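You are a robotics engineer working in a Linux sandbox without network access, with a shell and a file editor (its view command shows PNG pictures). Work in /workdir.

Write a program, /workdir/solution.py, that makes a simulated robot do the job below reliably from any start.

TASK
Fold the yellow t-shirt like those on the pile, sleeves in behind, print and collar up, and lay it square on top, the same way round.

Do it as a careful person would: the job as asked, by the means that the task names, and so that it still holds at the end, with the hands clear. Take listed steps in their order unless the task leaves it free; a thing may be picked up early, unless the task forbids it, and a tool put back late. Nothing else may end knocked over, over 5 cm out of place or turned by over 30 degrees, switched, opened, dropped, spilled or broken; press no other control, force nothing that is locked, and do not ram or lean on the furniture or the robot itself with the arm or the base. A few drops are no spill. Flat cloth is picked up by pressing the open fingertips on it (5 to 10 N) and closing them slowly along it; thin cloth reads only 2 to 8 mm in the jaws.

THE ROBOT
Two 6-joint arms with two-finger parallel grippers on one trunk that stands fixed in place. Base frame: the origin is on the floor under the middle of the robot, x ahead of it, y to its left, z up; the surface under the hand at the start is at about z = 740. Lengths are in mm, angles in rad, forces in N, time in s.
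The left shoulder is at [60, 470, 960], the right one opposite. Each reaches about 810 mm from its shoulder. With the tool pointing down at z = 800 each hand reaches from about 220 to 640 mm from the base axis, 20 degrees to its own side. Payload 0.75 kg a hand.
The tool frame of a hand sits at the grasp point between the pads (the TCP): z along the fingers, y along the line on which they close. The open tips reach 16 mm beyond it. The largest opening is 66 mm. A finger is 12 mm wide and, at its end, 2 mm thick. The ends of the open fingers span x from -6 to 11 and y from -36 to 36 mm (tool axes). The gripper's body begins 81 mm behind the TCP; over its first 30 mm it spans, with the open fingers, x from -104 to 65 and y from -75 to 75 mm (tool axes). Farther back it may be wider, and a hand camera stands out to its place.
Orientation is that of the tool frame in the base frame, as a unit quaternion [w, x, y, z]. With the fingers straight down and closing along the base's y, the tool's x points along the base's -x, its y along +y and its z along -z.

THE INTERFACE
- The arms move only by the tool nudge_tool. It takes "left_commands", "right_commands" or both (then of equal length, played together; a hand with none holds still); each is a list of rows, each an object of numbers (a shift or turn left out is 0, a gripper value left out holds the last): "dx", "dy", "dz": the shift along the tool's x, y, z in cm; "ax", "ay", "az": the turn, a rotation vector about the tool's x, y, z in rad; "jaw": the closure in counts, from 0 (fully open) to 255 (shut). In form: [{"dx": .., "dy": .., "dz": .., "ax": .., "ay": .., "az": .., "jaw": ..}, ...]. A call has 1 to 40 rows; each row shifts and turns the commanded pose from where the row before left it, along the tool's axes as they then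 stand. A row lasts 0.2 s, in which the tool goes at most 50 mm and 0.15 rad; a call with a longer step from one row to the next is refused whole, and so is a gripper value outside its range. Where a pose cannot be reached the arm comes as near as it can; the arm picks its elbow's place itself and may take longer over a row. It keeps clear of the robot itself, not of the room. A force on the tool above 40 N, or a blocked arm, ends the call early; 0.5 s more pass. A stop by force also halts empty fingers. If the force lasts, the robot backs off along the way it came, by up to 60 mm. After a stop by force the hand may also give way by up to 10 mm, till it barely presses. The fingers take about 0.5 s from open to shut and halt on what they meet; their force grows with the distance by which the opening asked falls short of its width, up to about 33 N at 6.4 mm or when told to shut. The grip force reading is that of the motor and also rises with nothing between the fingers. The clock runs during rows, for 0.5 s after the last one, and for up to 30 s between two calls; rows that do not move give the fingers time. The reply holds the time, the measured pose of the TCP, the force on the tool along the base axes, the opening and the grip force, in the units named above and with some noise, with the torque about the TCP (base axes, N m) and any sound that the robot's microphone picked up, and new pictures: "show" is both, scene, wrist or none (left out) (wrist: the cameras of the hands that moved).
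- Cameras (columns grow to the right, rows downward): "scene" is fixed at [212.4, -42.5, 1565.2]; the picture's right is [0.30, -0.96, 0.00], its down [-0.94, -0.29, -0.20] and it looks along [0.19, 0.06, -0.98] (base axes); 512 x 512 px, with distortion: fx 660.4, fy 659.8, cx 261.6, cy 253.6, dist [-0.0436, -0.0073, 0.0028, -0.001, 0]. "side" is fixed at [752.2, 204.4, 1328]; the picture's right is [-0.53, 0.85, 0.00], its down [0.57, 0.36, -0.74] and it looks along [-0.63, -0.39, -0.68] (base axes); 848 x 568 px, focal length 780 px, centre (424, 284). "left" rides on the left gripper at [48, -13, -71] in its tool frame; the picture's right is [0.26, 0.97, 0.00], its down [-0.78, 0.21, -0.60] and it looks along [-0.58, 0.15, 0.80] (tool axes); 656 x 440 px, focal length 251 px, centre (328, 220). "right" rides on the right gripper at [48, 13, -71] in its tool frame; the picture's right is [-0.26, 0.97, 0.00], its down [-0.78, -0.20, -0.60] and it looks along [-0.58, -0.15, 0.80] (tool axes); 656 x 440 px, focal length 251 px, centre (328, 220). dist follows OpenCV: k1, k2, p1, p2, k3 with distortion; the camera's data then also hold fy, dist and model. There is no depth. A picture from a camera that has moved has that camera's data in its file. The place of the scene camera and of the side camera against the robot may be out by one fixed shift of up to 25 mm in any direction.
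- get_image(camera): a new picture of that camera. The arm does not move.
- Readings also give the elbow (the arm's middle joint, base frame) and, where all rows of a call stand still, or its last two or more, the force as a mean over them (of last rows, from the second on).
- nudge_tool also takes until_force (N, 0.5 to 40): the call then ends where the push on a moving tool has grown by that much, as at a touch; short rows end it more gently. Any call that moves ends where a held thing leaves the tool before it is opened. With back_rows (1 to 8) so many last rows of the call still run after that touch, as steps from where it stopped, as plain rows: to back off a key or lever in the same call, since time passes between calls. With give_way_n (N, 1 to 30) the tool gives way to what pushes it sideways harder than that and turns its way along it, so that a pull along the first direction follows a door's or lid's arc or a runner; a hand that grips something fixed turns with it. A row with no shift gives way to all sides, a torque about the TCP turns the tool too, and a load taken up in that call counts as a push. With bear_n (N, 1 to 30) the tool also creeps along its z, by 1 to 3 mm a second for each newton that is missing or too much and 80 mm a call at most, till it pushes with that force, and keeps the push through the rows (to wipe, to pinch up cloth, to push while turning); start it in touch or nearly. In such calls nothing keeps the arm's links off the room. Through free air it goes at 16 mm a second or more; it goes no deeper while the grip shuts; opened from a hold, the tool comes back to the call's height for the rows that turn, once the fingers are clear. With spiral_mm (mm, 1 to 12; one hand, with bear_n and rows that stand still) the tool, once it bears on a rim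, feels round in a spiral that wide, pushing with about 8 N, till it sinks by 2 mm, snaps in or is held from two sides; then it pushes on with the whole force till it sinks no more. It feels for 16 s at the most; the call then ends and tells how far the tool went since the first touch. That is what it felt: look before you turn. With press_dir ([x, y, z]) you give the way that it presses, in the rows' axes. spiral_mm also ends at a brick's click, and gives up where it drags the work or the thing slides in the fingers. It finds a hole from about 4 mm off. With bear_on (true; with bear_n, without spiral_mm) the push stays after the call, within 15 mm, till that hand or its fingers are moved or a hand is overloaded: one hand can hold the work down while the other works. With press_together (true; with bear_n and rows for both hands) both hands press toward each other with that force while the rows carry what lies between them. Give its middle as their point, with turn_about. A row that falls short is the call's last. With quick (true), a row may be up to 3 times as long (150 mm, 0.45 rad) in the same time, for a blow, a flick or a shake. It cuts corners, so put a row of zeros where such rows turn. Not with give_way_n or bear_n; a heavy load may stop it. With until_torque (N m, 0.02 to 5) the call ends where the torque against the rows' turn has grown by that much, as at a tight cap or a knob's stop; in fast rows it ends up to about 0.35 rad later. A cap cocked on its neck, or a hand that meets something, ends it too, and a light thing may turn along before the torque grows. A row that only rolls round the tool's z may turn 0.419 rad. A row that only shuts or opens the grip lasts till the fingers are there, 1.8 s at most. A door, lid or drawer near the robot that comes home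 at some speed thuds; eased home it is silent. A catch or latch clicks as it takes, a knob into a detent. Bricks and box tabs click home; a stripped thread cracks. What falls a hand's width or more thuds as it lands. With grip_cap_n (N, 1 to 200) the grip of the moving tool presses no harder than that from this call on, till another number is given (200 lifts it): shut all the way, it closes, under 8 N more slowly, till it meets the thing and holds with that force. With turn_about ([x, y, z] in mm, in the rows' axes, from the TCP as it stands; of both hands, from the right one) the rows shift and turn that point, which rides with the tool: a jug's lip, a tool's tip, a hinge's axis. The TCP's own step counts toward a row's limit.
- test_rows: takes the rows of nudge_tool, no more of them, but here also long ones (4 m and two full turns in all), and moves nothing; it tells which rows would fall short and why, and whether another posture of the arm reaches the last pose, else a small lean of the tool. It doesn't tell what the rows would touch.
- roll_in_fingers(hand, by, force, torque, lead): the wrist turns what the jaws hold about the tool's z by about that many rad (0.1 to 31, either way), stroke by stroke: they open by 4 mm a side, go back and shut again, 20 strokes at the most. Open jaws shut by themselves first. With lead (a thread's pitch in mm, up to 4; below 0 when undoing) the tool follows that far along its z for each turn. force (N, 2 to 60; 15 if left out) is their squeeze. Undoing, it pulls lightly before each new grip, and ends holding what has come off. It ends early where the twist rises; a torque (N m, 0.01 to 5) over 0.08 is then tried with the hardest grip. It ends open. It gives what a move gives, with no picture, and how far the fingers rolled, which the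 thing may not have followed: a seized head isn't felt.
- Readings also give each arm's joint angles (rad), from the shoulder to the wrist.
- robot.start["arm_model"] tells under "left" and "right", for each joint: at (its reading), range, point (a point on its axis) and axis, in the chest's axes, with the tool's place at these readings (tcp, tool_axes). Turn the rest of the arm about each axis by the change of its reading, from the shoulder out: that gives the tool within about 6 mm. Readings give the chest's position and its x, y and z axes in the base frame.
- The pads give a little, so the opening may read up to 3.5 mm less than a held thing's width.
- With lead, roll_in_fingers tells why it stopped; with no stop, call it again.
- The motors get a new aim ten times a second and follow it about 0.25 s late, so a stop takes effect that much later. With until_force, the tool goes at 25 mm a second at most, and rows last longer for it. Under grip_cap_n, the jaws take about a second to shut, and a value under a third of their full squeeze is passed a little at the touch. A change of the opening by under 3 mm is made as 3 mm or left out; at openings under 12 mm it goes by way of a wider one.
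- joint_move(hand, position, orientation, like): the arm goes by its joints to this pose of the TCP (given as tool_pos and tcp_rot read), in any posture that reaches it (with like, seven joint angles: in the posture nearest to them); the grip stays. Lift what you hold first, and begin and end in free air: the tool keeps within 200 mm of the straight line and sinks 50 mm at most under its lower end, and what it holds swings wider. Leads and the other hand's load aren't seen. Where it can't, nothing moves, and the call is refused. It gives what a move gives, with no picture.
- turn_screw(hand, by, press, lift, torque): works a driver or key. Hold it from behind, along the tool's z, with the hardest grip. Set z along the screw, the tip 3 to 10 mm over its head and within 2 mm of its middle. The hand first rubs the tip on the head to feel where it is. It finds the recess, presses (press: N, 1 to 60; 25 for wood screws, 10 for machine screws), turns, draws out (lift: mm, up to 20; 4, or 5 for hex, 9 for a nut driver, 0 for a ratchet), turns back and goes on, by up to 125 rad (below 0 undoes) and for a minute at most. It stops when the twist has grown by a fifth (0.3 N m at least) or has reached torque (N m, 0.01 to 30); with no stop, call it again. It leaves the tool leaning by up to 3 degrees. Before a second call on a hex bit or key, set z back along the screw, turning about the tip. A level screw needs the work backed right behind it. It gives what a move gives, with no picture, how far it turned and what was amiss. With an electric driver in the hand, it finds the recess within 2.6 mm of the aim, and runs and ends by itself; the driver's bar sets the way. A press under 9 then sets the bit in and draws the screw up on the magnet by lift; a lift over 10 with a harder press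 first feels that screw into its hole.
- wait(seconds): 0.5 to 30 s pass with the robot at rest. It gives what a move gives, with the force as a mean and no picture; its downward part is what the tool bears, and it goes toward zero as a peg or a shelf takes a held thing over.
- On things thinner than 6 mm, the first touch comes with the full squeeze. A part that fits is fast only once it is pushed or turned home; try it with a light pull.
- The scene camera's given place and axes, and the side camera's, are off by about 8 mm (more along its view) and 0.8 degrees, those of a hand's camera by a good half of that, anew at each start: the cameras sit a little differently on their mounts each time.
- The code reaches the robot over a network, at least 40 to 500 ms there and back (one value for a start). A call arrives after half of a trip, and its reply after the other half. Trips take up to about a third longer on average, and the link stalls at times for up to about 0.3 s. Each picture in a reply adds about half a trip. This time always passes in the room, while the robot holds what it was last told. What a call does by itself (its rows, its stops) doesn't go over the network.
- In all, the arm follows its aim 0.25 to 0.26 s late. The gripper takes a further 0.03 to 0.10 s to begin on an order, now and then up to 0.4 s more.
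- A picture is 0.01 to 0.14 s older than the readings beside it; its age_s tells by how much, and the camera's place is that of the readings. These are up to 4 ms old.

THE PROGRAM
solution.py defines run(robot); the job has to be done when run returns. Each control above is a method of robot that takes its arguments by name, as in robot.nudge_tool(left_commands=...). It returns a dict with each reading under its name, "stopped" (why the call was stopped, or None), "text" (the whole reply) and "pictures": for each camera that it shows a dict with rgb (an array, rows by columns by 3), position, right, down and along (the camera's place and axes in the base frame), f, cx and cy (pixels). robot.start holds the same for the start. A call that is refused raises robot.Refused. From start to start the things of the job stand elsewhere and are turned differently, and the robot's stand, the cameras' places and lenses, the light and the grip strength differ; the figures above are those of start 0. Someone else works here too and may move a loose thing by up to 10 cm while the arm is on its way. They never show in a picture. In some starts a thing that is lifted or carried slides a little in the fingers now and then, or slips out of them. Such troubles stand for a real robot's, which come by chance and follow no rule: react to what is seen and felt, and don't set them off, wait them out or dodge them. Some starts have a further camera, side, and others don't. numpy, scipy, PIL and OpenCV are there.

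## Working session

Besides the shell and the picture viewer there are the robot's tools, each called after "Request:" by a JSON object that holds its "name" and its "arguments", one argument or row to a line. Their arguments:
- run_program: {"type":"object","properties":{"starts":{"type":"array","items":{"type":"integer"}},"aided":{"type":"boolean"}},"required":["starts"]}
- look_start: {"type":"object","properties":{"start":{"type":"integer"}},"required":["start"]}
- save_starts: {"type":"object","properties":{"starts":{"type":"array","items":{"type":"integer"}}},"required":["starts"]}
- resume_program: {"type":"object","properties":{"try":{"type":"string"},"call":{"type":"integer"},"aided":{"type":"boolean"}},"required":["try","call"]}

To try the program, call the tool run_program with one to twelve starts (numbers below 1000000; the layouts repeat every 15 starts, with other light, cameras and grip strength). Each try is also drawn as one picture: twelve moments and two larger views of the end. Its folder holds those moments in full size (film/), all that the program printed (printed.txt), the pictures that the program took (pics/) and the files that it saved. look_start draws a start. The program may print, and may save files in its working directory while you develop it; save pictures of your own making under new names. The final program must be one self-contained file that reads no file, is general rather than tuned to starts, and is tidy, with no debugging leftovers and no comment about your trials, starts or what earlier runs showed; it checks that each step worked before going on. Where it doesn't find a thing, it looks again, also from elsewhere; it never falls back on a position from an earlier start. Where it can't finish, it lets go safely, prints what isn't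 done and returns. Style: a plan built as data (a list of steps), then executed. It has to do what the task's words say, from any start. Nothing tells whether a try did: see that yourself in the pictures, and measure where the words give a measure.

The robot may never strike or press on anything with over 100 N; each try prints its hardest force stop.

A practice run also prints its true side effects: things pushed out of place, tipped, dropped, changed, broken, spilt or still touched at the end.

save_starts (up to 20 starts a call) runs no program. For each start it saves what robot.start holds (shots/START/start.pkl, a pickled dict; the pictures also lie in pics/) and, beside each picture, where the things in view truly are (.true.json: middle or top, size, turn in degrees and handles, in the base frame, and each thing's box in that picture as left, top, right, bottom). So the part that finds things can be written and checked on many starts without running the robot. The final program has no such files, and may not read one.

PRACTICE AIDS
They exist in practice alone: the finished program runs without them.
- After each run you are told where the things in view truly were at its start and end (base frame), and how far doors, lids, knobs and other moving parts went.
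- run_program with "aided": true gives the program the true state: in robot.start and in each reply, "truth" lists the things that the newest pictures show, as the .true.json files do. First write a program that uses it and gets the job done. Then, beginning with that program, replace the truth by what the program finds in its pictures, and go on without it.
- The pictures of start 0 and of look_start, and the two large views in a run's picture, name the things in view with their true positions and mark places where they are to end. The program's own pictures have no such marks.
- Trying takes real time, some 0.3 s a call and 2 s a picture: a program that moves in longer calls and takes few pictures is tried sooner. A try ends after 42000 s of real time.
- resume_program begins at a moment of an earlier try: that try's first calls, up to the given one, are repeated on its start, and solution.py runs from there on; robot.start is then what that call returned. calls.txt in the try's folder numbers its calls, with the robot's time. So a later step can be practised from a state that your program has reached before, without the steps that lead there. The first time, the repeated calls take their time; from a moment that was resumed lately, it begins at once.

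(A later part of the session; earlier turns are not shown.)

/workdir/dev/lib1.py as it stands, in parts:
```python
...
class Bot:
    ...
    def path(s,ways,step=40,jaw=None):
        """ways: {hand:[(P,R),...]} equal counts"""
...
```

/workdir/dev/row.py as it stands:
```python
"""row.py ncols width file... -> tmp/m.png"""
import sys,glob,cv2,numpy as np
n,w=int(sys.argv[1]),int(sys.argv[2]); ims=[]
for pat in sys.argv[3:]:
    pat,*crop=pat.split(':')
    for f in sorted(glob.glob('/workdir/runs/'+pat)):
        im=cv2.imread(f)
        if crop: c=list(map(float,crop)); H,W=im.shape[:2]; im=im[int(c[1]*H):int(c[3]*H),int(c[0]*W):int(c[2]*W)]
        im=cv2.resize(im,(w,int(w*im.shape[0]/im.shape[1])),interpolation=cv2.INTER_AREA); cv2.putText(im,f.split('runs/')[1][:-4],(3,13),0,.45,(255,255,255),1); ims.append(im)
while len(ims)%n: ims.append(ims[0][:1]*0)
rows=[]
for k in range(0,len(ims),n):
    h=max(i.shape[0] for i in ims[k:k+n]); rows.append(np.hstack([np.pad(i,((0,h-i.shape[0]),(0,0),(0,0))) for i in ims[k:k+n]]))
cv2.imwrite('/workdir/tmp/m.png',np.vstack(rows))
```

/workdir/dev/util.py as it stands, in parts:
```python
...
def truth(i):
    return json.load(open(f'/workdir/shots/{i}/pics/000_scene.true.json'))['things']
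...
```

View /workdir/tmp/m.png

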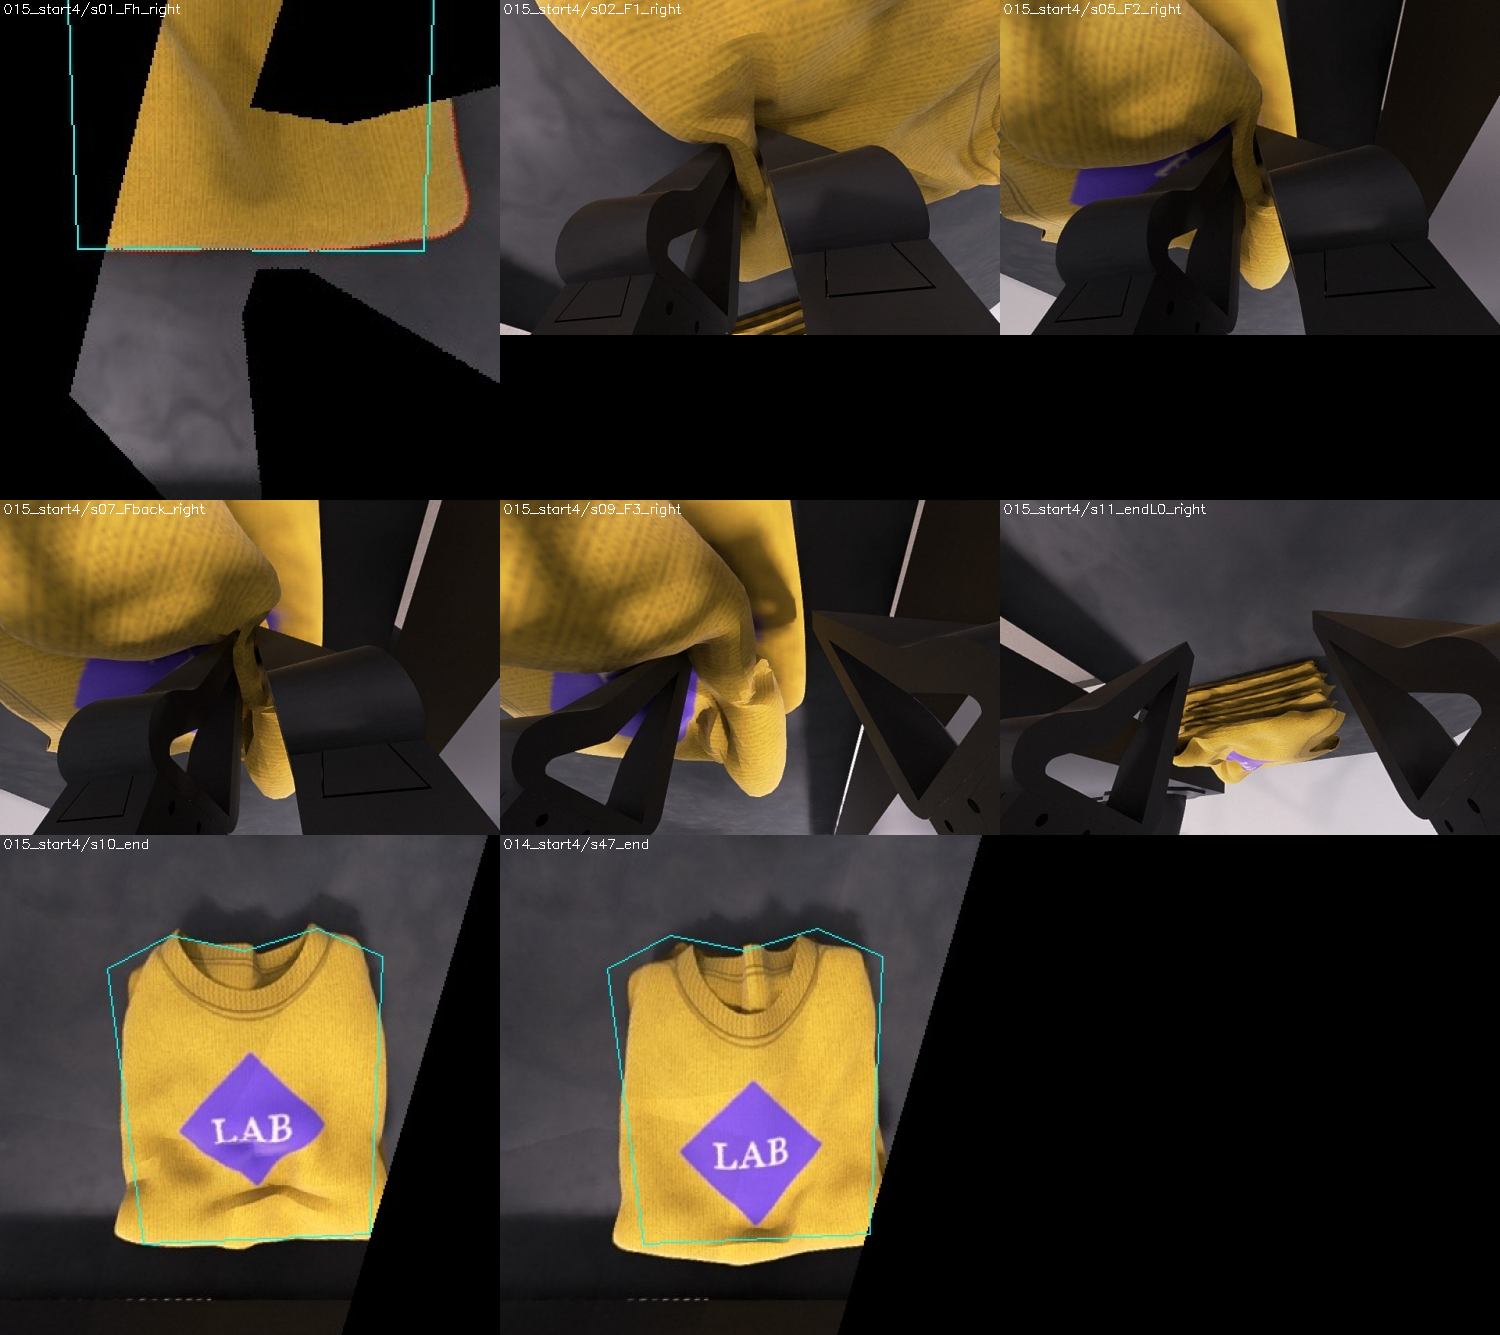

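```bash
cd /workdir; grep -E "local|pinch |!!|side_fold>follow|side_fold>let_go" runs/014_start3/log.txt | cut -c1-250 | head -30; echo; for r in 012 013 014; do for d in runs/${r}_start*; do echo -n "$d: "; grep -E "grab>pinch" $d/log.txt | grep -oE " o[0-9.]+" | tr '\n' ' '; grep -c '!!' $d/log.txt; done; done; python3 dev/row.py 4 420 '014_start3/s*_A[h12]_right.jpg' '014_start3/s*foldA.jpg' '014_start3/s*_B[h12]_right.jpg' '014_start3/s*foldB.jpg' '014_start4/s*_B[h12]_right.jpg' '014_start4/s*foldB.jpg'
```

```text
A left local [ 8.6 -0.9] 2.0 1.0
A right local [ 9.1 11.9] -0.5 1.0
#91 t=126 w=9450 side_fold>grab>pinch l [261.3 198.7 742.5 -55.   -5.9  17.6] e[ 6.6 -1.5  7. ] Fz7.4 o6.0 | r [ 355.1 -101.1  743.    89.1    5.6    0.5] e[3.  6.9 7. ] Fz8.6 o2.3
#94 t=128 w=9491 side_fold>follow>move l [318.4 206.4 816.9 -64.5 -13.   16.1] e[-0.6  6.2 -1.9] Fz-1.9 o2.3 | r [ 384.6 -105.9  782.7   88.8   -6.1    0.9] e[-2.   2.1 -0.1] Fz1.3 o2.1
#95 t=130 w=9518 side_fold>follow>move l [454.4 195.7 834.6 -84.4 -14.1   9.5] e[-0.4  3.   2.2] Fz0.8 o2.1 | r [ 457.  -100.8  793.9   88.7   -8.9    8.6] e[-3.6  2.2 -0.7] Fz1.2 o2.1
#96 t=132 w=9555 side_fold>follow>move l [518.9 196.5 756.9 -94.8 -12.4   1.5] e[-0.   0.5  2.6] Fz2.6 o2.3 | r [492.4 -97.8 756.9  89.3 -11.9  15.8] e[-4.3  5.3 -0.7] Fz2.0 o2.1
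#97 t=133 w=9572 side_fold>follow>move l [520.4 197.8 756.2 -94.8 -12.3   1.4] e[ 2.  -0.7  2.3] Fz1.5 o2.3 | r [ 494.2 -100.6  757.    89.2  -11.9   15.8] e[-3.2  5.6 -0.7] Fz2.0 o2.1
#100 t=134 w=9604 <module>>side_fold>let_go l [520.9 197.7 756.1 -95.  -12.3   1.2] e[ 2.4 -0.8  2.2] Fz1.1 o19.1 | r [ 494.1 -101.6  755.6   89.   -12.1   16. ] e[-3.3  4.6 -2.1] Fz2.1 o19.1
#103 t=136 w=9633 side_fold>let_go>move l [523.4 198.1 794.7 -95.2  -9.8  -0. ] e[-0.6  0.  -8.6] Fz-1.8 o19.1 | r [ 494.5 -110.4  788.2   89.4  -13.5   15.2] e[ -7.9   2.5 -18. ] Fz-4.6 o19.1
B left local [0.  0.7] 0.1 1.0
B right local [4.9 9.9] 2.4 1.0
#148 t=191 w=9982 side_fold>grab>pinch l [ 573.   254.1  742.4 -121.9   -3.6    2.4] e[ 5.9 -0.5  7. ] Fz9.0 o2.3 | r [491.4 -44.2 746.8  92.1  -4.8  18.9] e[3.  6.8 7. ] Fz8.5 o2.1
   !! stopped in row 6 (right hand): the held thing left the tool; the commanded pose is now the measured one
#151 t=194 w=38 side_fold>follow>move l [ 499.9  260.4  818.6 -112.2    6.     5.9] e[0. 0. 0.] Fz0.0 o2.3 | r [454.5 -51.3 768.3  91.7   5.8  12.4] e[0. 0. 0.] Fz-0.1 o0.0
#154 t=196 w=61 <module>>side_fold>let_go l [ 499.9  260.4  818.6 -112.2    6.     5.9] e[0. 0. 0.] Fz0.5 o19.3 | r [453.8 -51.5 768.2  91.7   5.7  12.4] e[-0.7 -0.2 -0.1] Fz0.1 o19.1
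#157 t=198 w=65 side_fold>let_go>move l [ 494.9  263.2  857.5 -111.9    4.8    6.6] e[ -2.4   5.4 -10.8] Fz-3.4 o19.3 | r [448.5 -54.1 809.8  92.3   5.1  12.1] e[-3.5  2.6 -7.8] Fz-3.0 o19.1
H left local [15.5 -1.7] -6.9 0.89
H right local [-8.9  9.9] -6.9 0.77
#200 t=253 w=412 half_fold>grab>pinch l [300.5  47.6 746.7 -88.9   9.4 -25. ] e[ 5.7 -2.2  7. ] Fz7.9 o2.5 | r [ 301.8 -144.4  745.9   90.3    8.1   24.5] e[2.2 1.9 7. ] Fz9.0 o1.6
F right local [-3.  0.] -4.5 1.0
#233 t=297 w=857 stack>grab>pinch r [409.9 -26.5 743.5 -85.9  10.2   1.1] e[-0.5  3.4  7. ] Fz8.2 o6.2

runs/012_start0:  o2.9  o2.7  o2.3  o2.7  o6.3  o4.8  o5.5 0
runs/012_start1:  o2.2  o2.0  o3.6  o2.4  o4.8  o2.0  o8.8 0
runs/012_start10:  o2.8  o2.9  o3.2  o3.1  o4.6  o5.0  o7.7 0
runs/012_start11:  o7.4  o2.2  o3.1  o7.8  o2.5  o3.4  o5.0 1
runs/012_start14:  o1.9  o1.9  o2.4  o1.9  o4.6  o5.4  o6.2 0
runs/012_start2:  o2.4  o1.6  o8.4  o2.7  o3.0  o4.3  o7.0 0
runs/012_start3:  o2.1  o1.8  o2.5  o2.5  o2.8  o3.0  o8.3 0
runs/012_start4:  o3.1  o2.0  o2.5  o2.2  o5.6  o3.4  o6.2 0
runs/012_start5:  o2.0  o2.7  o2.3  o3.1  o3.9  o3.5  o3.5 0
runs/012_start6:  o2.7  o2.0  o2.7  o2.0  o3.9  o2.7  o8.2 0
runs/012_start8:  o2.2  o1.9  o2.2  o0.0  o3.0  o3.0  o4.9  o7.8 1
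runs/012_start9:  o3.2  o7.2  o8.6  o2.4  o3.5  o6.6  o7.4 0
runs/013_start0:  o2.5  o2.5  o2.3  o2.5  o2.9  o4.6  o3.6 0
runs/013_start1:  o2.2  o2.0  o2.9  o2.9  o2.8  o5.2  o6.3 0
runs/013_start10:  o3.0  o2.5  o2.4  o1.4  o2.3  o6.1  o5.8 0
runs/013_start11:  o3.1  o2.2  o2.5  o1.9  o2.5  o2.5  o3.7 1
runs/013_start14:  o2.7  o1.4  o2.7  o2.7  o3.5  o6.2  o4.3 0
runs/013_start2:  o2.4  o2.2  o3.2  o2.7  o2.4  o3.2  o3.8 0
runs/013_start3:  o2.3  o2.8  o8.3  o2.3  o4.1  o3.7  o6.9 0
runs/013_start4:  o2.5  o2.2  o2.5  o2.5  o2.0  o3.9  o3.6 0
runs/013_start5:  o2.3  o2.0  o2.3  o2.7  o4.3  o3.1  o7.8 0
runs/013_start6:  o2.7  o2.0  o7.0  o2.3  o3.5  o3.5  o7.0 0
runs/013_start8:  o1.9  o2.2  o3.0  o3.2  o4.9  o4.9  o8.1 0
runs/013_start9:  o2.6  o7.8  o3.5  o3.4  o3.4  o5.1  o3.7 0
runs/014_start0:  o2.1  o2.1  o8.8  o2.3  o2.1  o3.8  o6.3 0
runs/014_start1:  o2.4  o2.1  o2.7  o2.7  o4.3  o4.3  o7.3 0
runs/014_start10:  o2.8  o2.8  o8.6  o2.3  o3.2  o6.4  o7.6 0
runs/014_start11:  o1.9  o2.5  o6.5  o5.0  o2.8  o4.0  o9.3 0
runs/014_start14:  o2.2  o2.2  o2.4  o2.4  o2.4  o3.2  o8.6 0
runs/014_start2:  o2.7  o2.2  o8.1  o3.0  o1.9  o3.5  o7.8 0
runs/014_start3:  o6.0  o2.3  o2.3  o2.1  o2.5  o1.6  o6.2 1
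runs/014_start4:  o2.0  o2.2  o2.2  o5.9  o3.1  o3.1  o7.6 0
runs/014_start5:  o2.3  o2.0  o8.6  o2.0  o2.7  o4.3  o4.7 0
runs/014_start6:  o2.7  o2.3  o6.2  o2.3  o2.0  o3.1  o7.0 0
runs/014_start8:  o2.7  o2.7  o2.4  o1.9  o5.7  o3.2  o8.4 0
runs/014_start9:  o3.8  o2.4  o4.5  o2.2  o2.2  o3.5  o8.3 0
```

View /workdir/tmp/m.png

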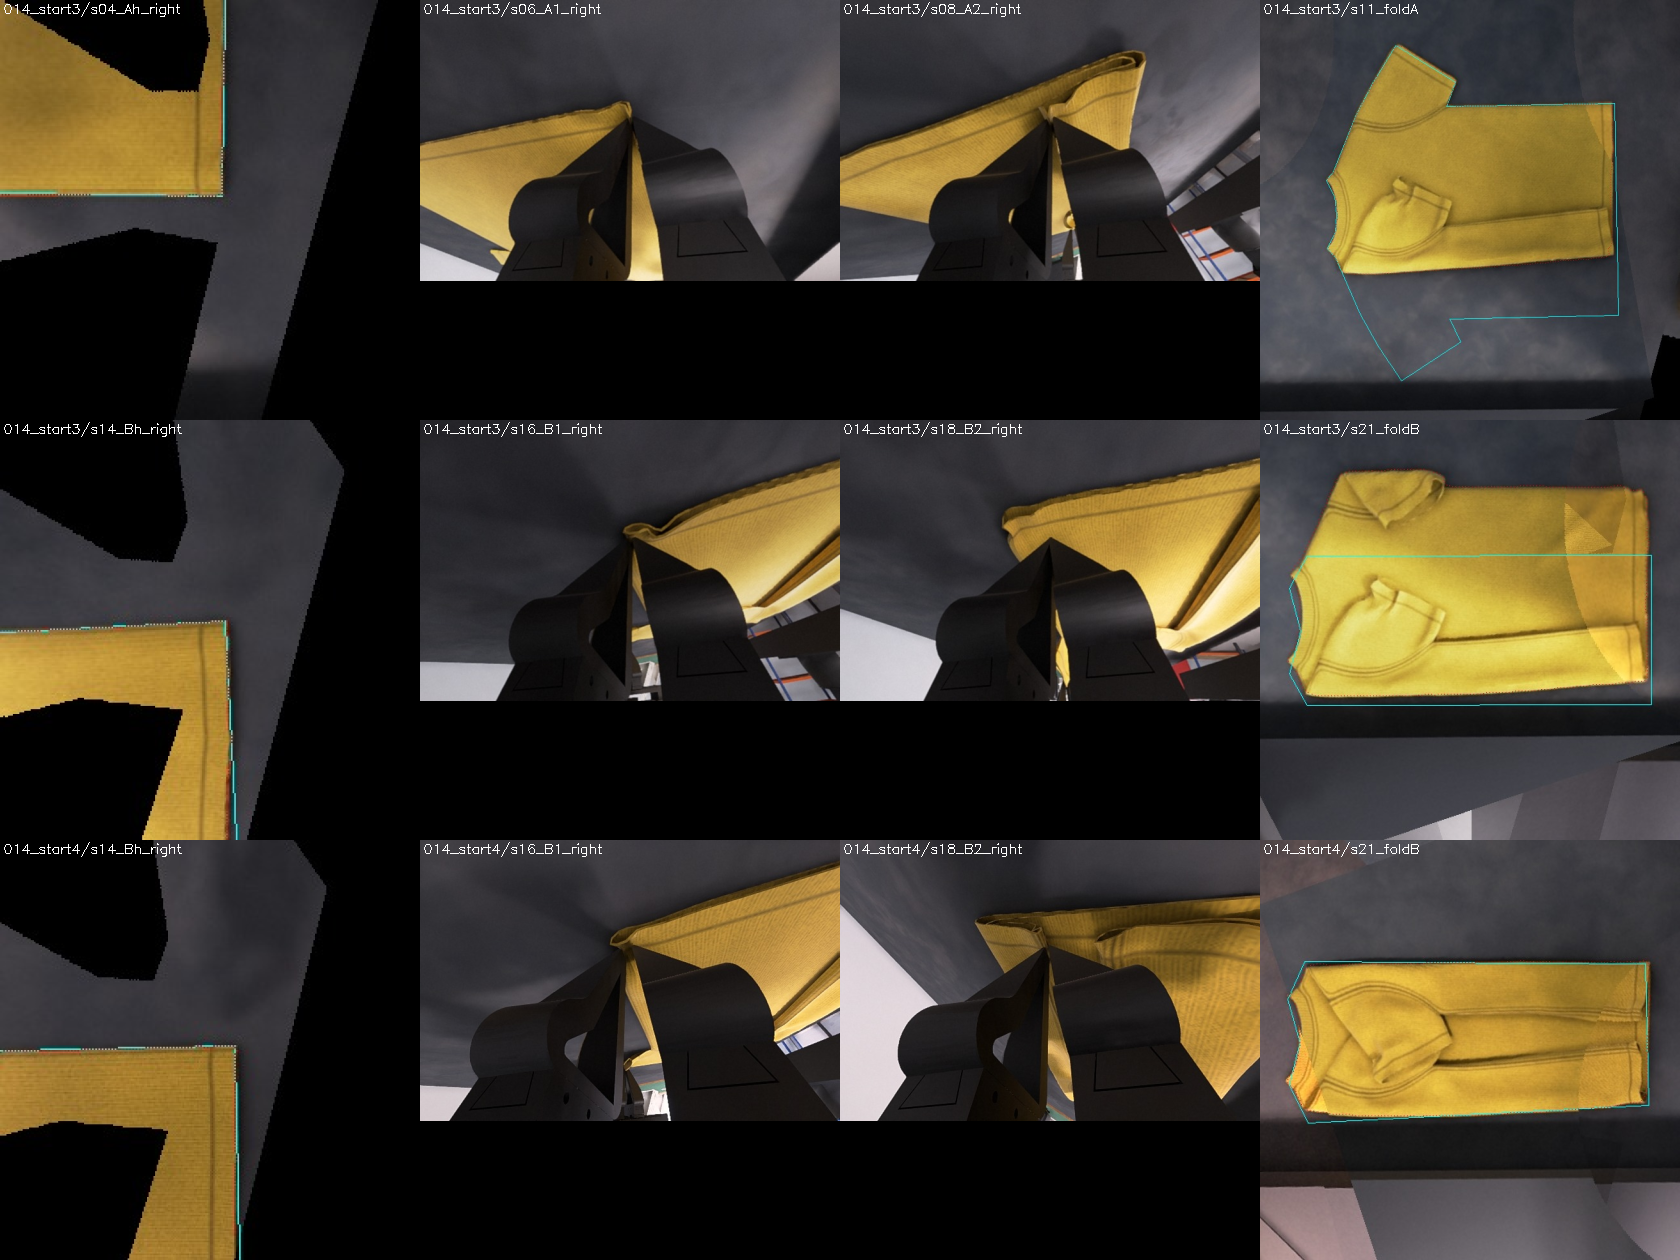

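```bash
cd /workdir; sed -n 76,94p runs/014_start4/log.txt | cut -c1-230; for s in 0 1 8 9; do grep -E "^#.*(press>hold|grab>pinch|half_fold>follow)" runs/014_start$s/log.txt | grep -B1 -A7 -E "half_fold>grab>pinch" | awk 'NR<=2||NR==8' | cut -c1-230; done; python3 dev/row.py 4 420 '014_start[48]/s*_H[123]_*.jpg' '014_start[48]/s*back.jpg' '014_start[48]/s*half.jpg'
```

```text
H left local [ 7.7 -0.9] -4.8 0.84
H right local [-2.6 -3.2] -4.7 0.85
#195 t=282 w=491 press>settle>move l [282.1  69.3 766.8 -91.2   8.  -23.5] e[-1.7  1.7  8.8] Fz2.2 o31.9 | r [282.7 -67.6 760.7  89.8   8.4  24. ] e[-0.9  0.3  2.7] Fz3.0 o31.9
#196 t=284 w=501 press>settle>move l [283.8  68.5 756.5 -90.4   8.1 -24. ] e[-2.5  1.9  7.4] Fz1.6 o31.9 | r [285.8 -67.9 758.6  89.7   8.2  23.9] e[1.3 0.4 3.3] Fz1.1 o31.9
#197 t=285 w=522 press>settle>move r [281.3 -68.6 757.6  89.6   7.9  23.7] e[-1.  -0.1  2.9] Fz3.7 o31.9
#198 t=287 w=544 press>settle>move r [281.9 -68.  758.   89.9   8.1  23.8] e[-2.8 -0.1  2.9] Fz2.4 o31.9
#199 t=288 w=561 press>shift>move l [285.3  67.8 747.1 -90.    8.2 -24.3] e[-1.   1.1  9. ] Fz4.1 o31.9 | r [283.2 -67.1 747.4  89.7   8.1  23.7] e[-1.5  0.7  3.2] Fz4.1 o31.9
#200 t=290 w=582 pinch>press>hold l [286.1  67.5 747.6 -90.    8.2 -24.4] e[ 0.1 -0.4  7. ] Fz9.8 o32.2 | r [284.3 -66.1 747.2  89.7   8.1  23.9] e[-1.  -0.1  7. ] Fz13.5 o32.2
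#201 t=302 w=768 half_fold>grab>pinch l [292.7  61.6 746.9 -89.6   9.  -24.9] e[ 6.7 -5.9  7. ] Fz9.6 o3.1 | r [292.1 -59.4 746.8  89.1   9.4  25.2] e[6.8 6.5 7. ] Fz10.2 o3.1
#204 t=305 w=827 half_fold>follow>move l [236.   58.9 865.  -89.4   1.5 -24.9] e[ 4.8 -4.5 -6.8] Fz-2.0 o3.1 | r [234.7 -67.  865.2  89.1   1.7  24.3] e[ 4.2  3.  -6.6] Fz-3.2 o3.1
#205 t=306 w=848 half_fold>follow>move l [224.1  62.2 882.2 -89.4   1.2 -24.2] e[  3.    1.1 -11.5] Fz-4.2 o3.1 | r [222.8 -69.3 882.1  88.8   1.6  23.4] e[  1.7  -1.9 -11.3] Fz-3.8 o3.1
#206 t=307 w=870 half_fold>follow>move l [303.9  61.9 917.4 -89.2   1.7 -24.9] e[-0.7  0.2 -3. ] Fz-0.5 o3.1 | r [303.8 -57.  916.9  89.    2.1  24.1] e[-1.6 -0.5 -3.1] Fz-0.3 o3.1
#207 t=310 w=910 half_fold>follow>move l [468.5  73.6 880.4 -89.2   1.2 -25.1] e[-0.9 -1.  -1.6] Fz-0.4 o3.1 | r [468.4 -44.8 879.5  89.2   1.8  24.7] e[-1.4  1.  -2.5] Fz-0.5 o3.1
#208 t=312 w=953 half_fold>follow>move l [541.   77.8 769.2 -89.4   0.7 -25.2] e[-3.1 -3.4 -1.4] Fz2.1 o3.1 | r [541.8 -37.3 768.2  89.4   3.8  26.8] e[-2.2  4.4 -3.1] Fz1.8 o3.1
#209 t=313 w=978 half_fold>follow>move l [543.6  78.4 768.2 -89.4   0.9 -25.3] e[-2.7 -5.4 -2.1] Fz1.2 o3.1 | r [544.5 -38.4 768.9  89.5   4.1  27.1] e[-0.3  6.7 -2.9] Fz0.5 o3.1
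#212 t=316 w=1067 <module>>half_fold>let_go l [544.5  79.2 768.8 -89.4   1.  -25.3] e[-1.8 -4.6 -1.5] Fz1.2 o19.9 | r [545.  -37.3 770.8  89.6   4.1  27.4] e[ 0.2  7.8 -1.1] Fz0.3 o20.2
#215 t=319 w=1128 half_fold>let_go>move l [544.6  89.4 803.5 -89.6   0.3 -25.2] e[ -1.2  -5.2 -14.3] Fz-2.4 o19.9 | r [540.7 -51.8 803.6  89.5   3.6  26.9] e[ -2.3   4.7 -15.4] Fz-4.0 o20.2
half box [364.1  13. ] -0.0 [224.7 186.5   7.1]
TRUTH half calls 226 {'centre': [461.0, 12.0, 752.0], 'top_z': 782.0, 'lies_open': 0.27} [[202.0, -12.0, 744.0], [192.0, 29.0, 746.0], [112.0, -45.0, 751.0], [118.0, 46.0, 753.0], [210.0, -5.0, 742.0]]
#209 t=280 w=597 pinch>press>hold l [288.5  77.3 748.9 -91.5   7.3 -24.6] e[-4.3 -6.4  7. ] Fz8.7 o32.3 | r [284.6 -59.  747.6  88.3   8.6  24.1] e[-0.8  1.6  7. ] Fz14.0 o32.3
#210 t=287 w=727 half_fold>grab>pinch l [292.8  73.4 747.1 -91.7   8.  -24.9] e[-0.2 -9.5  7. ] Fz7.0 o2.1 | r [289.3 -53.  748.8  88.1   9.5  24.8] e[4.1 8.1 7. ] Fz8.7 o3.8
#218 t=296 w=925 half_fold>follow>move l [547.2  85.2 768.  -92.1  -0.9 -25.6] e[ -4.1 -11.8  -3.6] Fz0.2 o2.1 | r [542.7 -37.6 772.3  87.9   5.1  27.9] e[-2.2  8.2 -0.5] Fz1.7 o3.8
#207 t=250 w=396 pinch>press>hold l [285.4  73.1 747.4 -88.6   8.5 -23.9] e[ 0.3 -1.3  7. ] Fz9.8 o32.3 | r [285.2 -55.7 745.5  90.1   7.9  24. ] e[-2.3 -4.8  7. ] Fz17.0 o32.9
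#208 t=257 w=504 half_fold>grab>pinch l [290.   66.2 747.3 -88.1   9.1 -24.5] e[ 4.8 -8.1  7. ] Fz10.8 o4.3 | r [290.2 -49.8 745.8  89.9   8.7  24.8] e[2.8 1.3 7. ] Fz7.9 o4.3
#216 t=265 w=676 half_fold>follow>move l [540.4  87.6 767.2 -88.3   0.5 -25.5] e[ 1.4 -8.3 -4.1] Fz0.4 o3.8 | r [540.  -24.5 769.   90.    6.   28.9] e[-2.4  1.9  0.3] Fz2.1 o4.1
#207 t=288 w=772 pinch>press>hold l [289.9  65.6 746.1 -90.7   7.7 -24.4] e[-8.9 -0.6  7. ] Fz13.5 o32.4 | r [287.8 -64.7 746.3  89.3   8.3  24. ] e[ 1.8 -0.2  7. ] Fz14.6 o32.4
#208 t=295 w=943 half_fold>grab>pinch l [295.6  59.1 746.  -90.7   8.6 -25.1] e[-3.2 -7.   7. ] Fz9.7 o5.7 | r [293.2 -58.6 747.3  89.3   9.   25. ] e[7.5 6.4 7. ] Fz8.2 o3.2
#216 t=305 w=1183 half_fold>follow>move l [545.8  73.7 763.3 -91.4   2.  -27.7] e[ -9.3 -11.7  -4.6] Fz-0.5 o3.2 | r [542.4 -41.9 759.5  88.9   6.7  29.6] e[  0.2   4.8 -10. ] Fz-1.4 o3.0
#204 t=249 w=454 pinch>press>hold l [285.4  74.5 746.  -89.5   8.3 -24.4] e[-0.6  0.2  7. ] Fz13.8 o32.5 | r [287.7 -62.8 746.3  91.    7.3  24.3] e[-7.3 -2.5  7. ] Fz17.9 o32.6
#205 t=252 w=505 half_fold>grab>pinch l [290.4  69.5 745.7 -88.9   9.3 -24.4] e[ 4.3 -4.6  7. ] Fz8.4 o2.2 | r [292.2 -56.3 747.2  90.8   8.5  25.3] e[-2.7  4.4  7. ] Fz8.7 o3.5
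#213 t=260 w=674 half_fold>follow>move l [543.3  85.  766.6 -88.7   0.8 -25.1] e[-3.  -4.2 -0.8] Fz2.5 o2.2 | r [546.9 -37.2 771.2  91.4   5.4  29.5] e[-7.3  6.8  2.2] Fz2.3 o3.4
```

View /workdir/tmp/m.png

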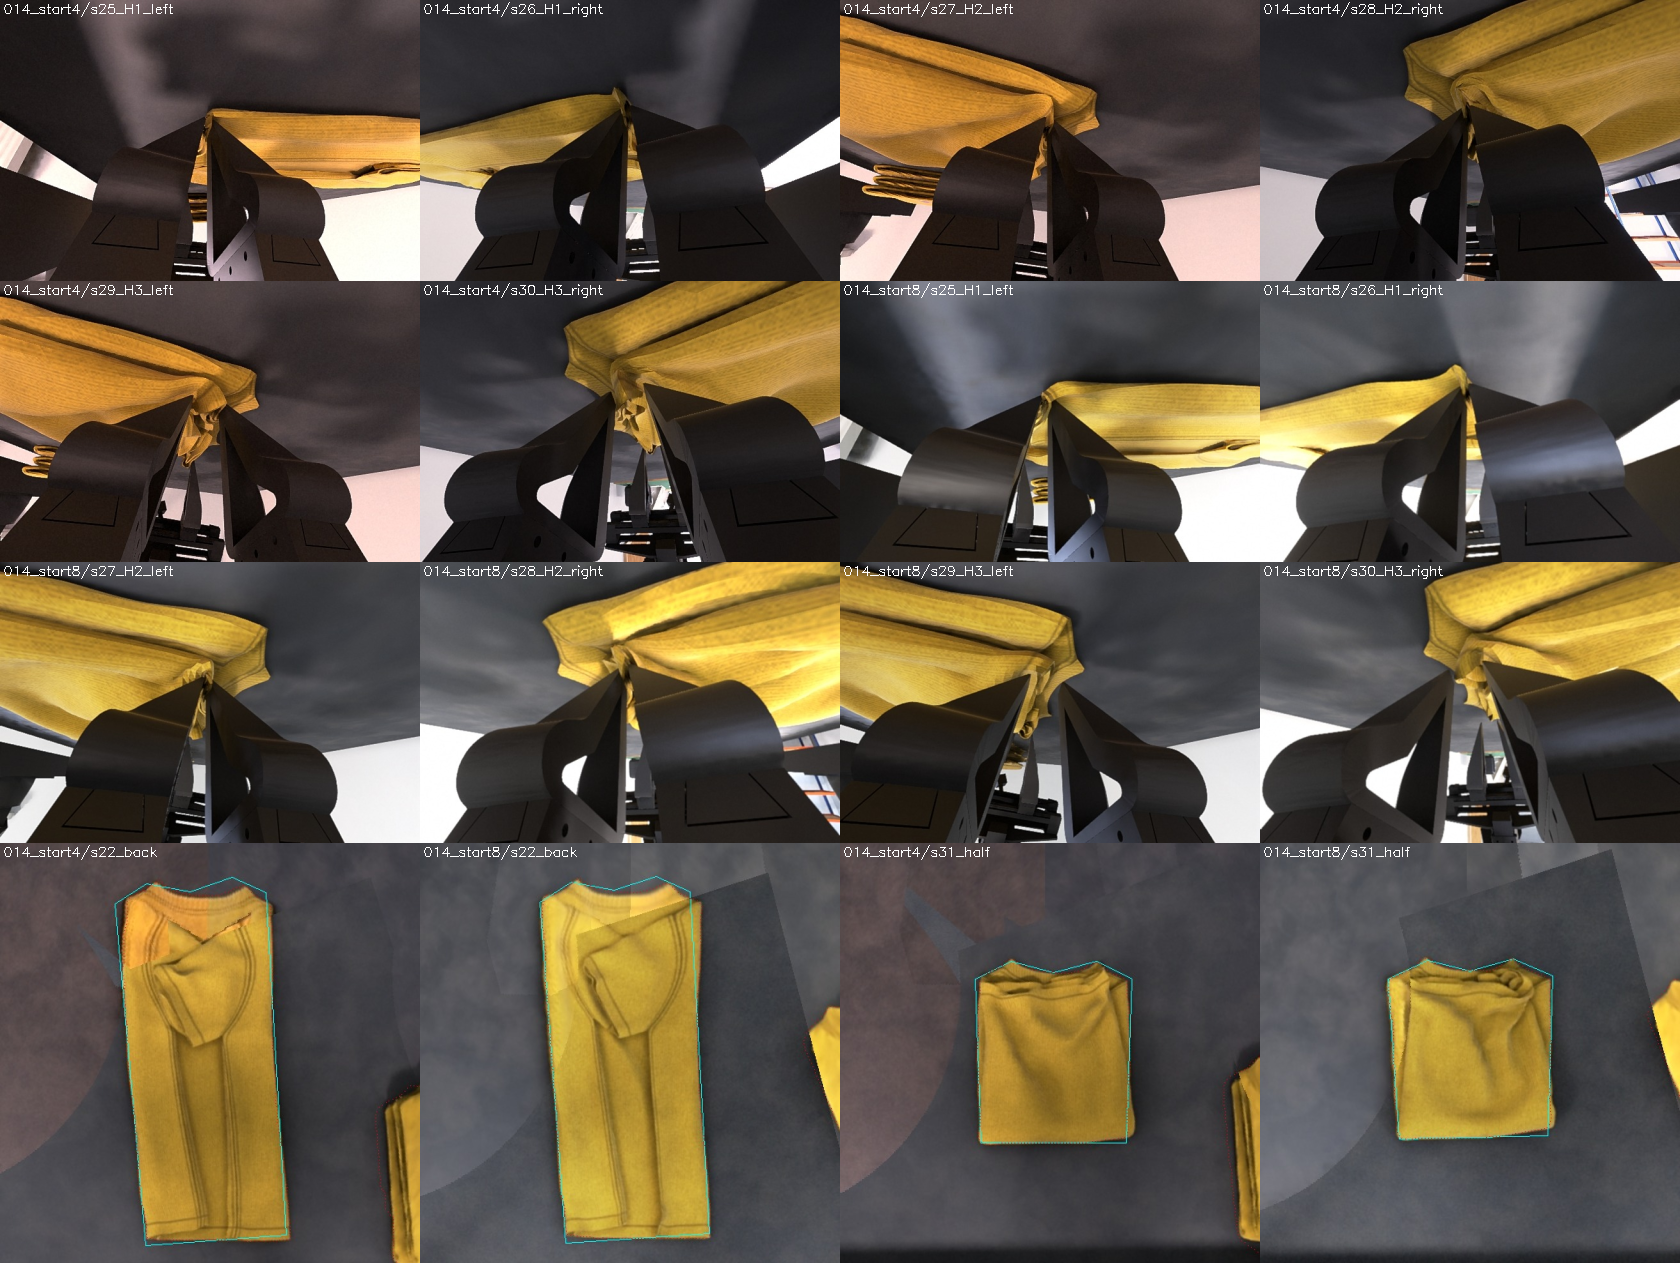

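```bash
cd /workdir; python3 dev/sheet.py 014 Fup_right,Fover_right 4 400 0 1 2 4 5 6 8 9; python3 - <<'EOF'
import sys; sys.path.insert(0,'/workdir/dev')
from util import truth
import numpy as np
for i in range(15):
    t=truth(i)[0]; c=np.array(t['own_corners'])[:,:2]; d=c[1]-c[0]; print(i,t['centre'],round(np.degrees(np.arctan2(d[1],d[0]))-90,1),end=' | ')
EOF
grep -h "TRUTH turned\|TRUTH slid\|turned frame\|slid frame\|back box\|^cal\|foldA frame" runs/014_start*/log.txt | grep -v TRUTH | sort | cut -c1-80
```

```text
0 [450.0, 47.0, 742.0] -0.5 | 1 [427.0, -38.0, 742.0] 1.4 | 2 [441.0, -34.0, 742.0] -3.8 | 3 [462.0, 154.0, 742.0] 14.5 | 4 [470.0, 106.0, 742.0] -1.9 | 5 [414.0, -38.0, 742.0] -0.9 | 6 [427.0, -68.0, 742.0] 0.2 | 7 [436.0, 70.0, 742.0] 0.2 | 8 [439.0, 106.0, 742.0] -1.0 | 9 [429.0, 23.0, 742.0] -6.2 | 10 [447.0, 139.0, 742.0] 4.1 | 11 [459.0, 93.0, 742.0] 0.3 | 12 [437.0, 91.0, 742.0] -5.2 | 13 [431.0, 71.0, 742.0] -5.7 | 14 [462.0, 153.0, 742.0] 13.5 | back box [271.2   2.3] 3.6 [449.3 176.9   7.2]
back box [274.5   3. ] 2.3 [445.  183.    8.1]
back box [275.2   1.2] 3.7 [448.1 179.9   6.4]
back box [275.2   1.9] 4.3 [446.2 180.5   6.8]
back box [275.5   8.7] 3.0 [450.3 177.9   4.6]
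back box [276.6   9.8] 1.9 [446.3 178.1  23.7]
back box [276.7   5.5] 5.2 [444.  178.7   9.2]
back box [276.8   6. ] 3.0 [447.7 183.1  16.9]
back box [277.9   2. ] 1.9 [449.5 172.6   0.4]
back box [278.2   0.1] 3.8 [445.5 182.5   4.1]
back box [280.6  11.3] 1.4 [452.6 176.5  21.8]
back box [286.3 -51. ] 7.7 [449.8 221.1 -34.7]
cal [405.  -36.8] -1.0887840015555776 0.9837775202780996
cal [421.7 -69.3] -0.06743717992627918 0.986449864498645
cal [424.7  30.9] 354.3332688251304 0.9967159277504105
cal [424.9 -34.2] 1.6981529478655553 0.9880810488676997
cal [431.  108.2] -0.735846932201479 0.9816657936092195
cal [437.  -33.2] 356.1539910614864 0.9928607853136155
cal [438.5 139.1] 3.9309395250914125 0.9864176570458404
cal [440.6  48.3] -0.8359896721326062 0.9725593667546174
cal [453.8 150. ] 13.777074799070332 0.982948294829483
cal [459.6 156.7] 14.939673553556172 0.9915299100052938
cal [461.3  93.4] 0.8432563687353412 0.9863462588749318
cal [465.1 108.6] 358.52297193240383 0.9727117680500285
foldA frame [493.   95.9] 91.0 1.0
foldA frame [494.  109.6] 90.7 0.87
foldA frame [494.4  93.9] 90.6 1.0
foldA frame [494.8  90.1] 91.3 0.86
foldA frame [495.2  89.1] 90.6 0.93
foldA frame [495.3  87.2] 90.1 0.85
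foldA frame [495.8 122.1] 90.1 0.9
foldA frame [496.1  90.1] 89.4 0.9
foldA frame [496.9 106.1] 90.0 0.92
foldA frame [497.6  82.5] 89.6 0.83
foldA frame [500.   93.6] 91.0 0.86
foldA frame [500.2  84.8] 90.6 0.86
slid frame [319.1 147.7] 90.0 0.78
slid frame [320.1 150.4] 90.2 0.8
slid frame [320.2 147.5] 91.7 0.82
slid frame [320.6 141.3] 92.3 0.81
slid frame [320.6 148.1] 91.0 0.87
slid frame [320.7 143.6] 90.6 1.0
slid frame [321.4 144.3] 91.2 0.78
slid frame [322.2 146. ] 90.6 0.82
slid frame [322.3 144.6] 91.8 0.87
slid frame [322.4 146.1] 90.4 0.78
slid frame [323.  146.7] 89.5 0.9
slid frame [323.4 146.1] 90.7 0.83
turned frame [498.1  95.8] 90.6 0.61
turned frame [500.1 121.9] 90.6 0.63
turned frame [501.  108.1] 90.2 0.62
turned frame [501.3  94.3] 90.3 0.62
turned frame [502.1  94.3] 87.8 0.63
turned frame [502.9  95.9] 90.1 0.6
turned frame [503.2  91. ] 88.5 0.57
turned frame [503.7  95.4] 88.8 0.62
turned frame [503.7 101.2] 90.0 0.93
turned frame [506.  118.9] 91.0 0.68
turned frame [506.1  91.4] 88.7 0.58
turned frame [507.8  89.4] 88.2 0.61
```

View /workdir/tmp/m.png

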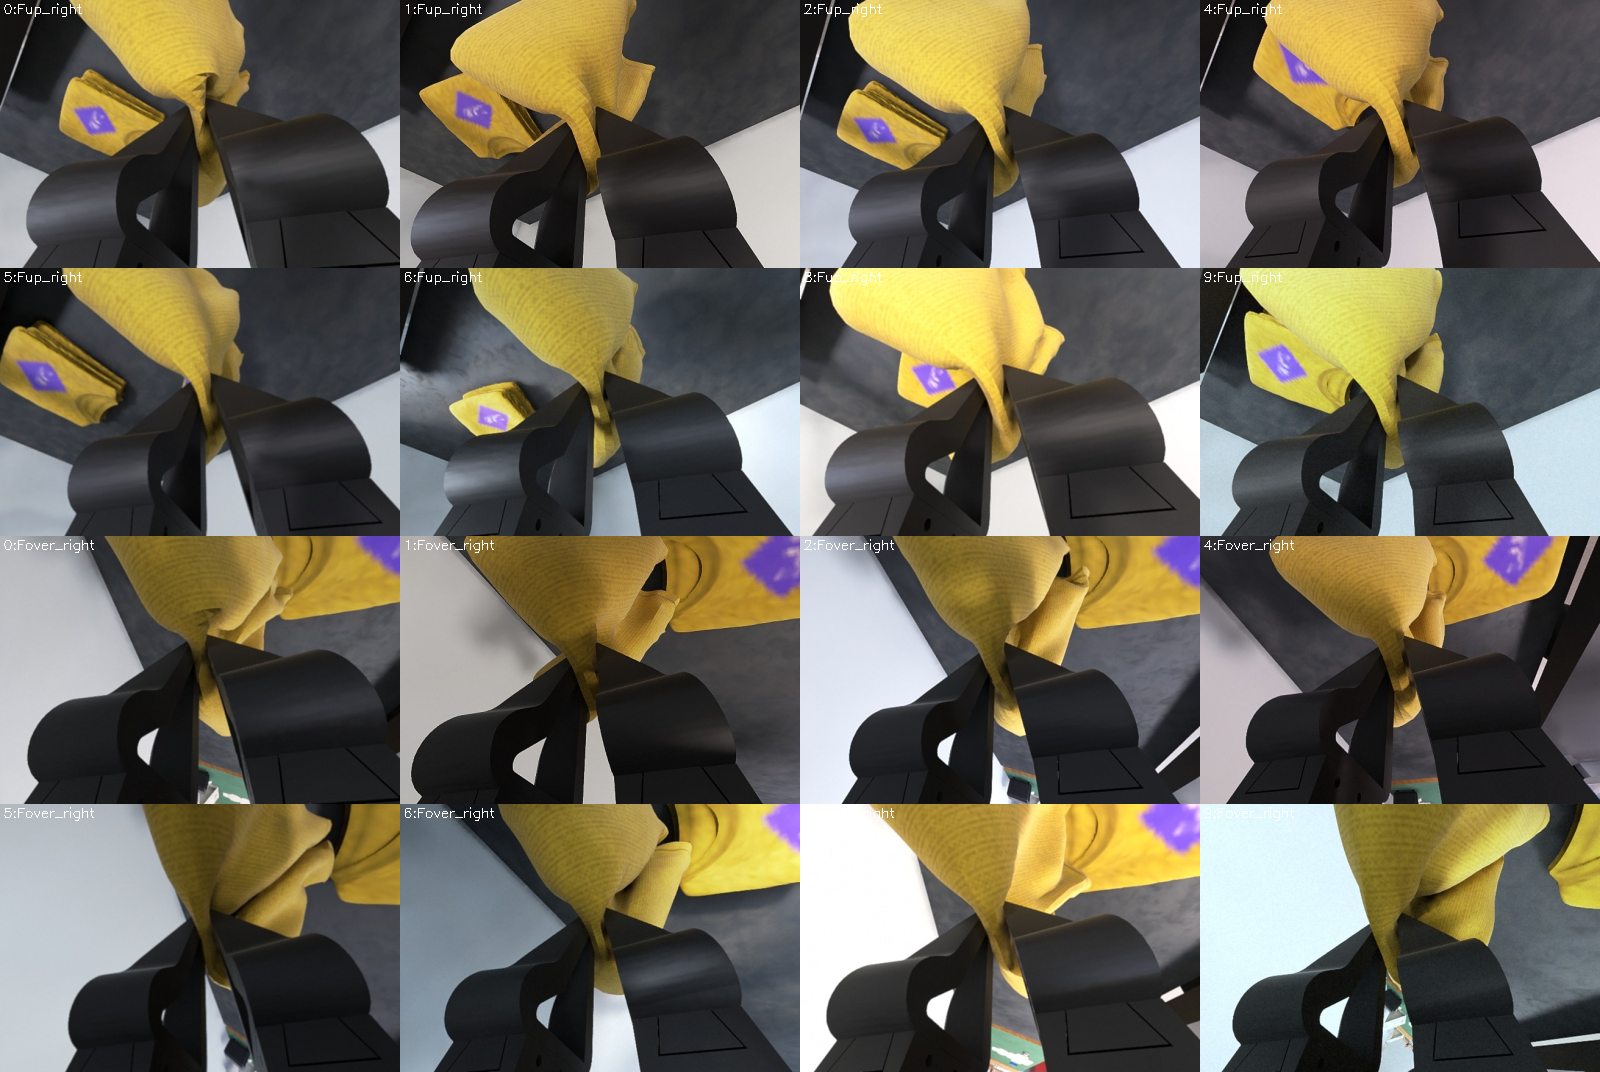

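```bash
cd /workdir; grep -h "start frame" runs/014_start*/log.txt | tr '\n' ';'; python3 dev/sheet.py 014 turned,foldA,foldB 4 420 0 1 4 8
```

```text
start frame [440.8  48.4] -0.8 1.0;start frame [425.5 -33.9] 1.7 1.0;start frame [438.6 139.4] 3.9 1.0;start frame [461.4  93.5] 0.8 1.0;start frame [454.1 150. ] 13.7 1.0;start frame [437.  -33.3] 356.1 1.0;start frame [459.4 156.8] 14.9 1.0;start frame [465.1 108.7] 358.5 1.0;start frame [406. -37.] -1.0 1.0;start frame [422.  -69.3] -0.0 1.0;start frame [431.  108.9] -0.7 1.0;start frame [424.9  31. ] 354.4 1.0;
```

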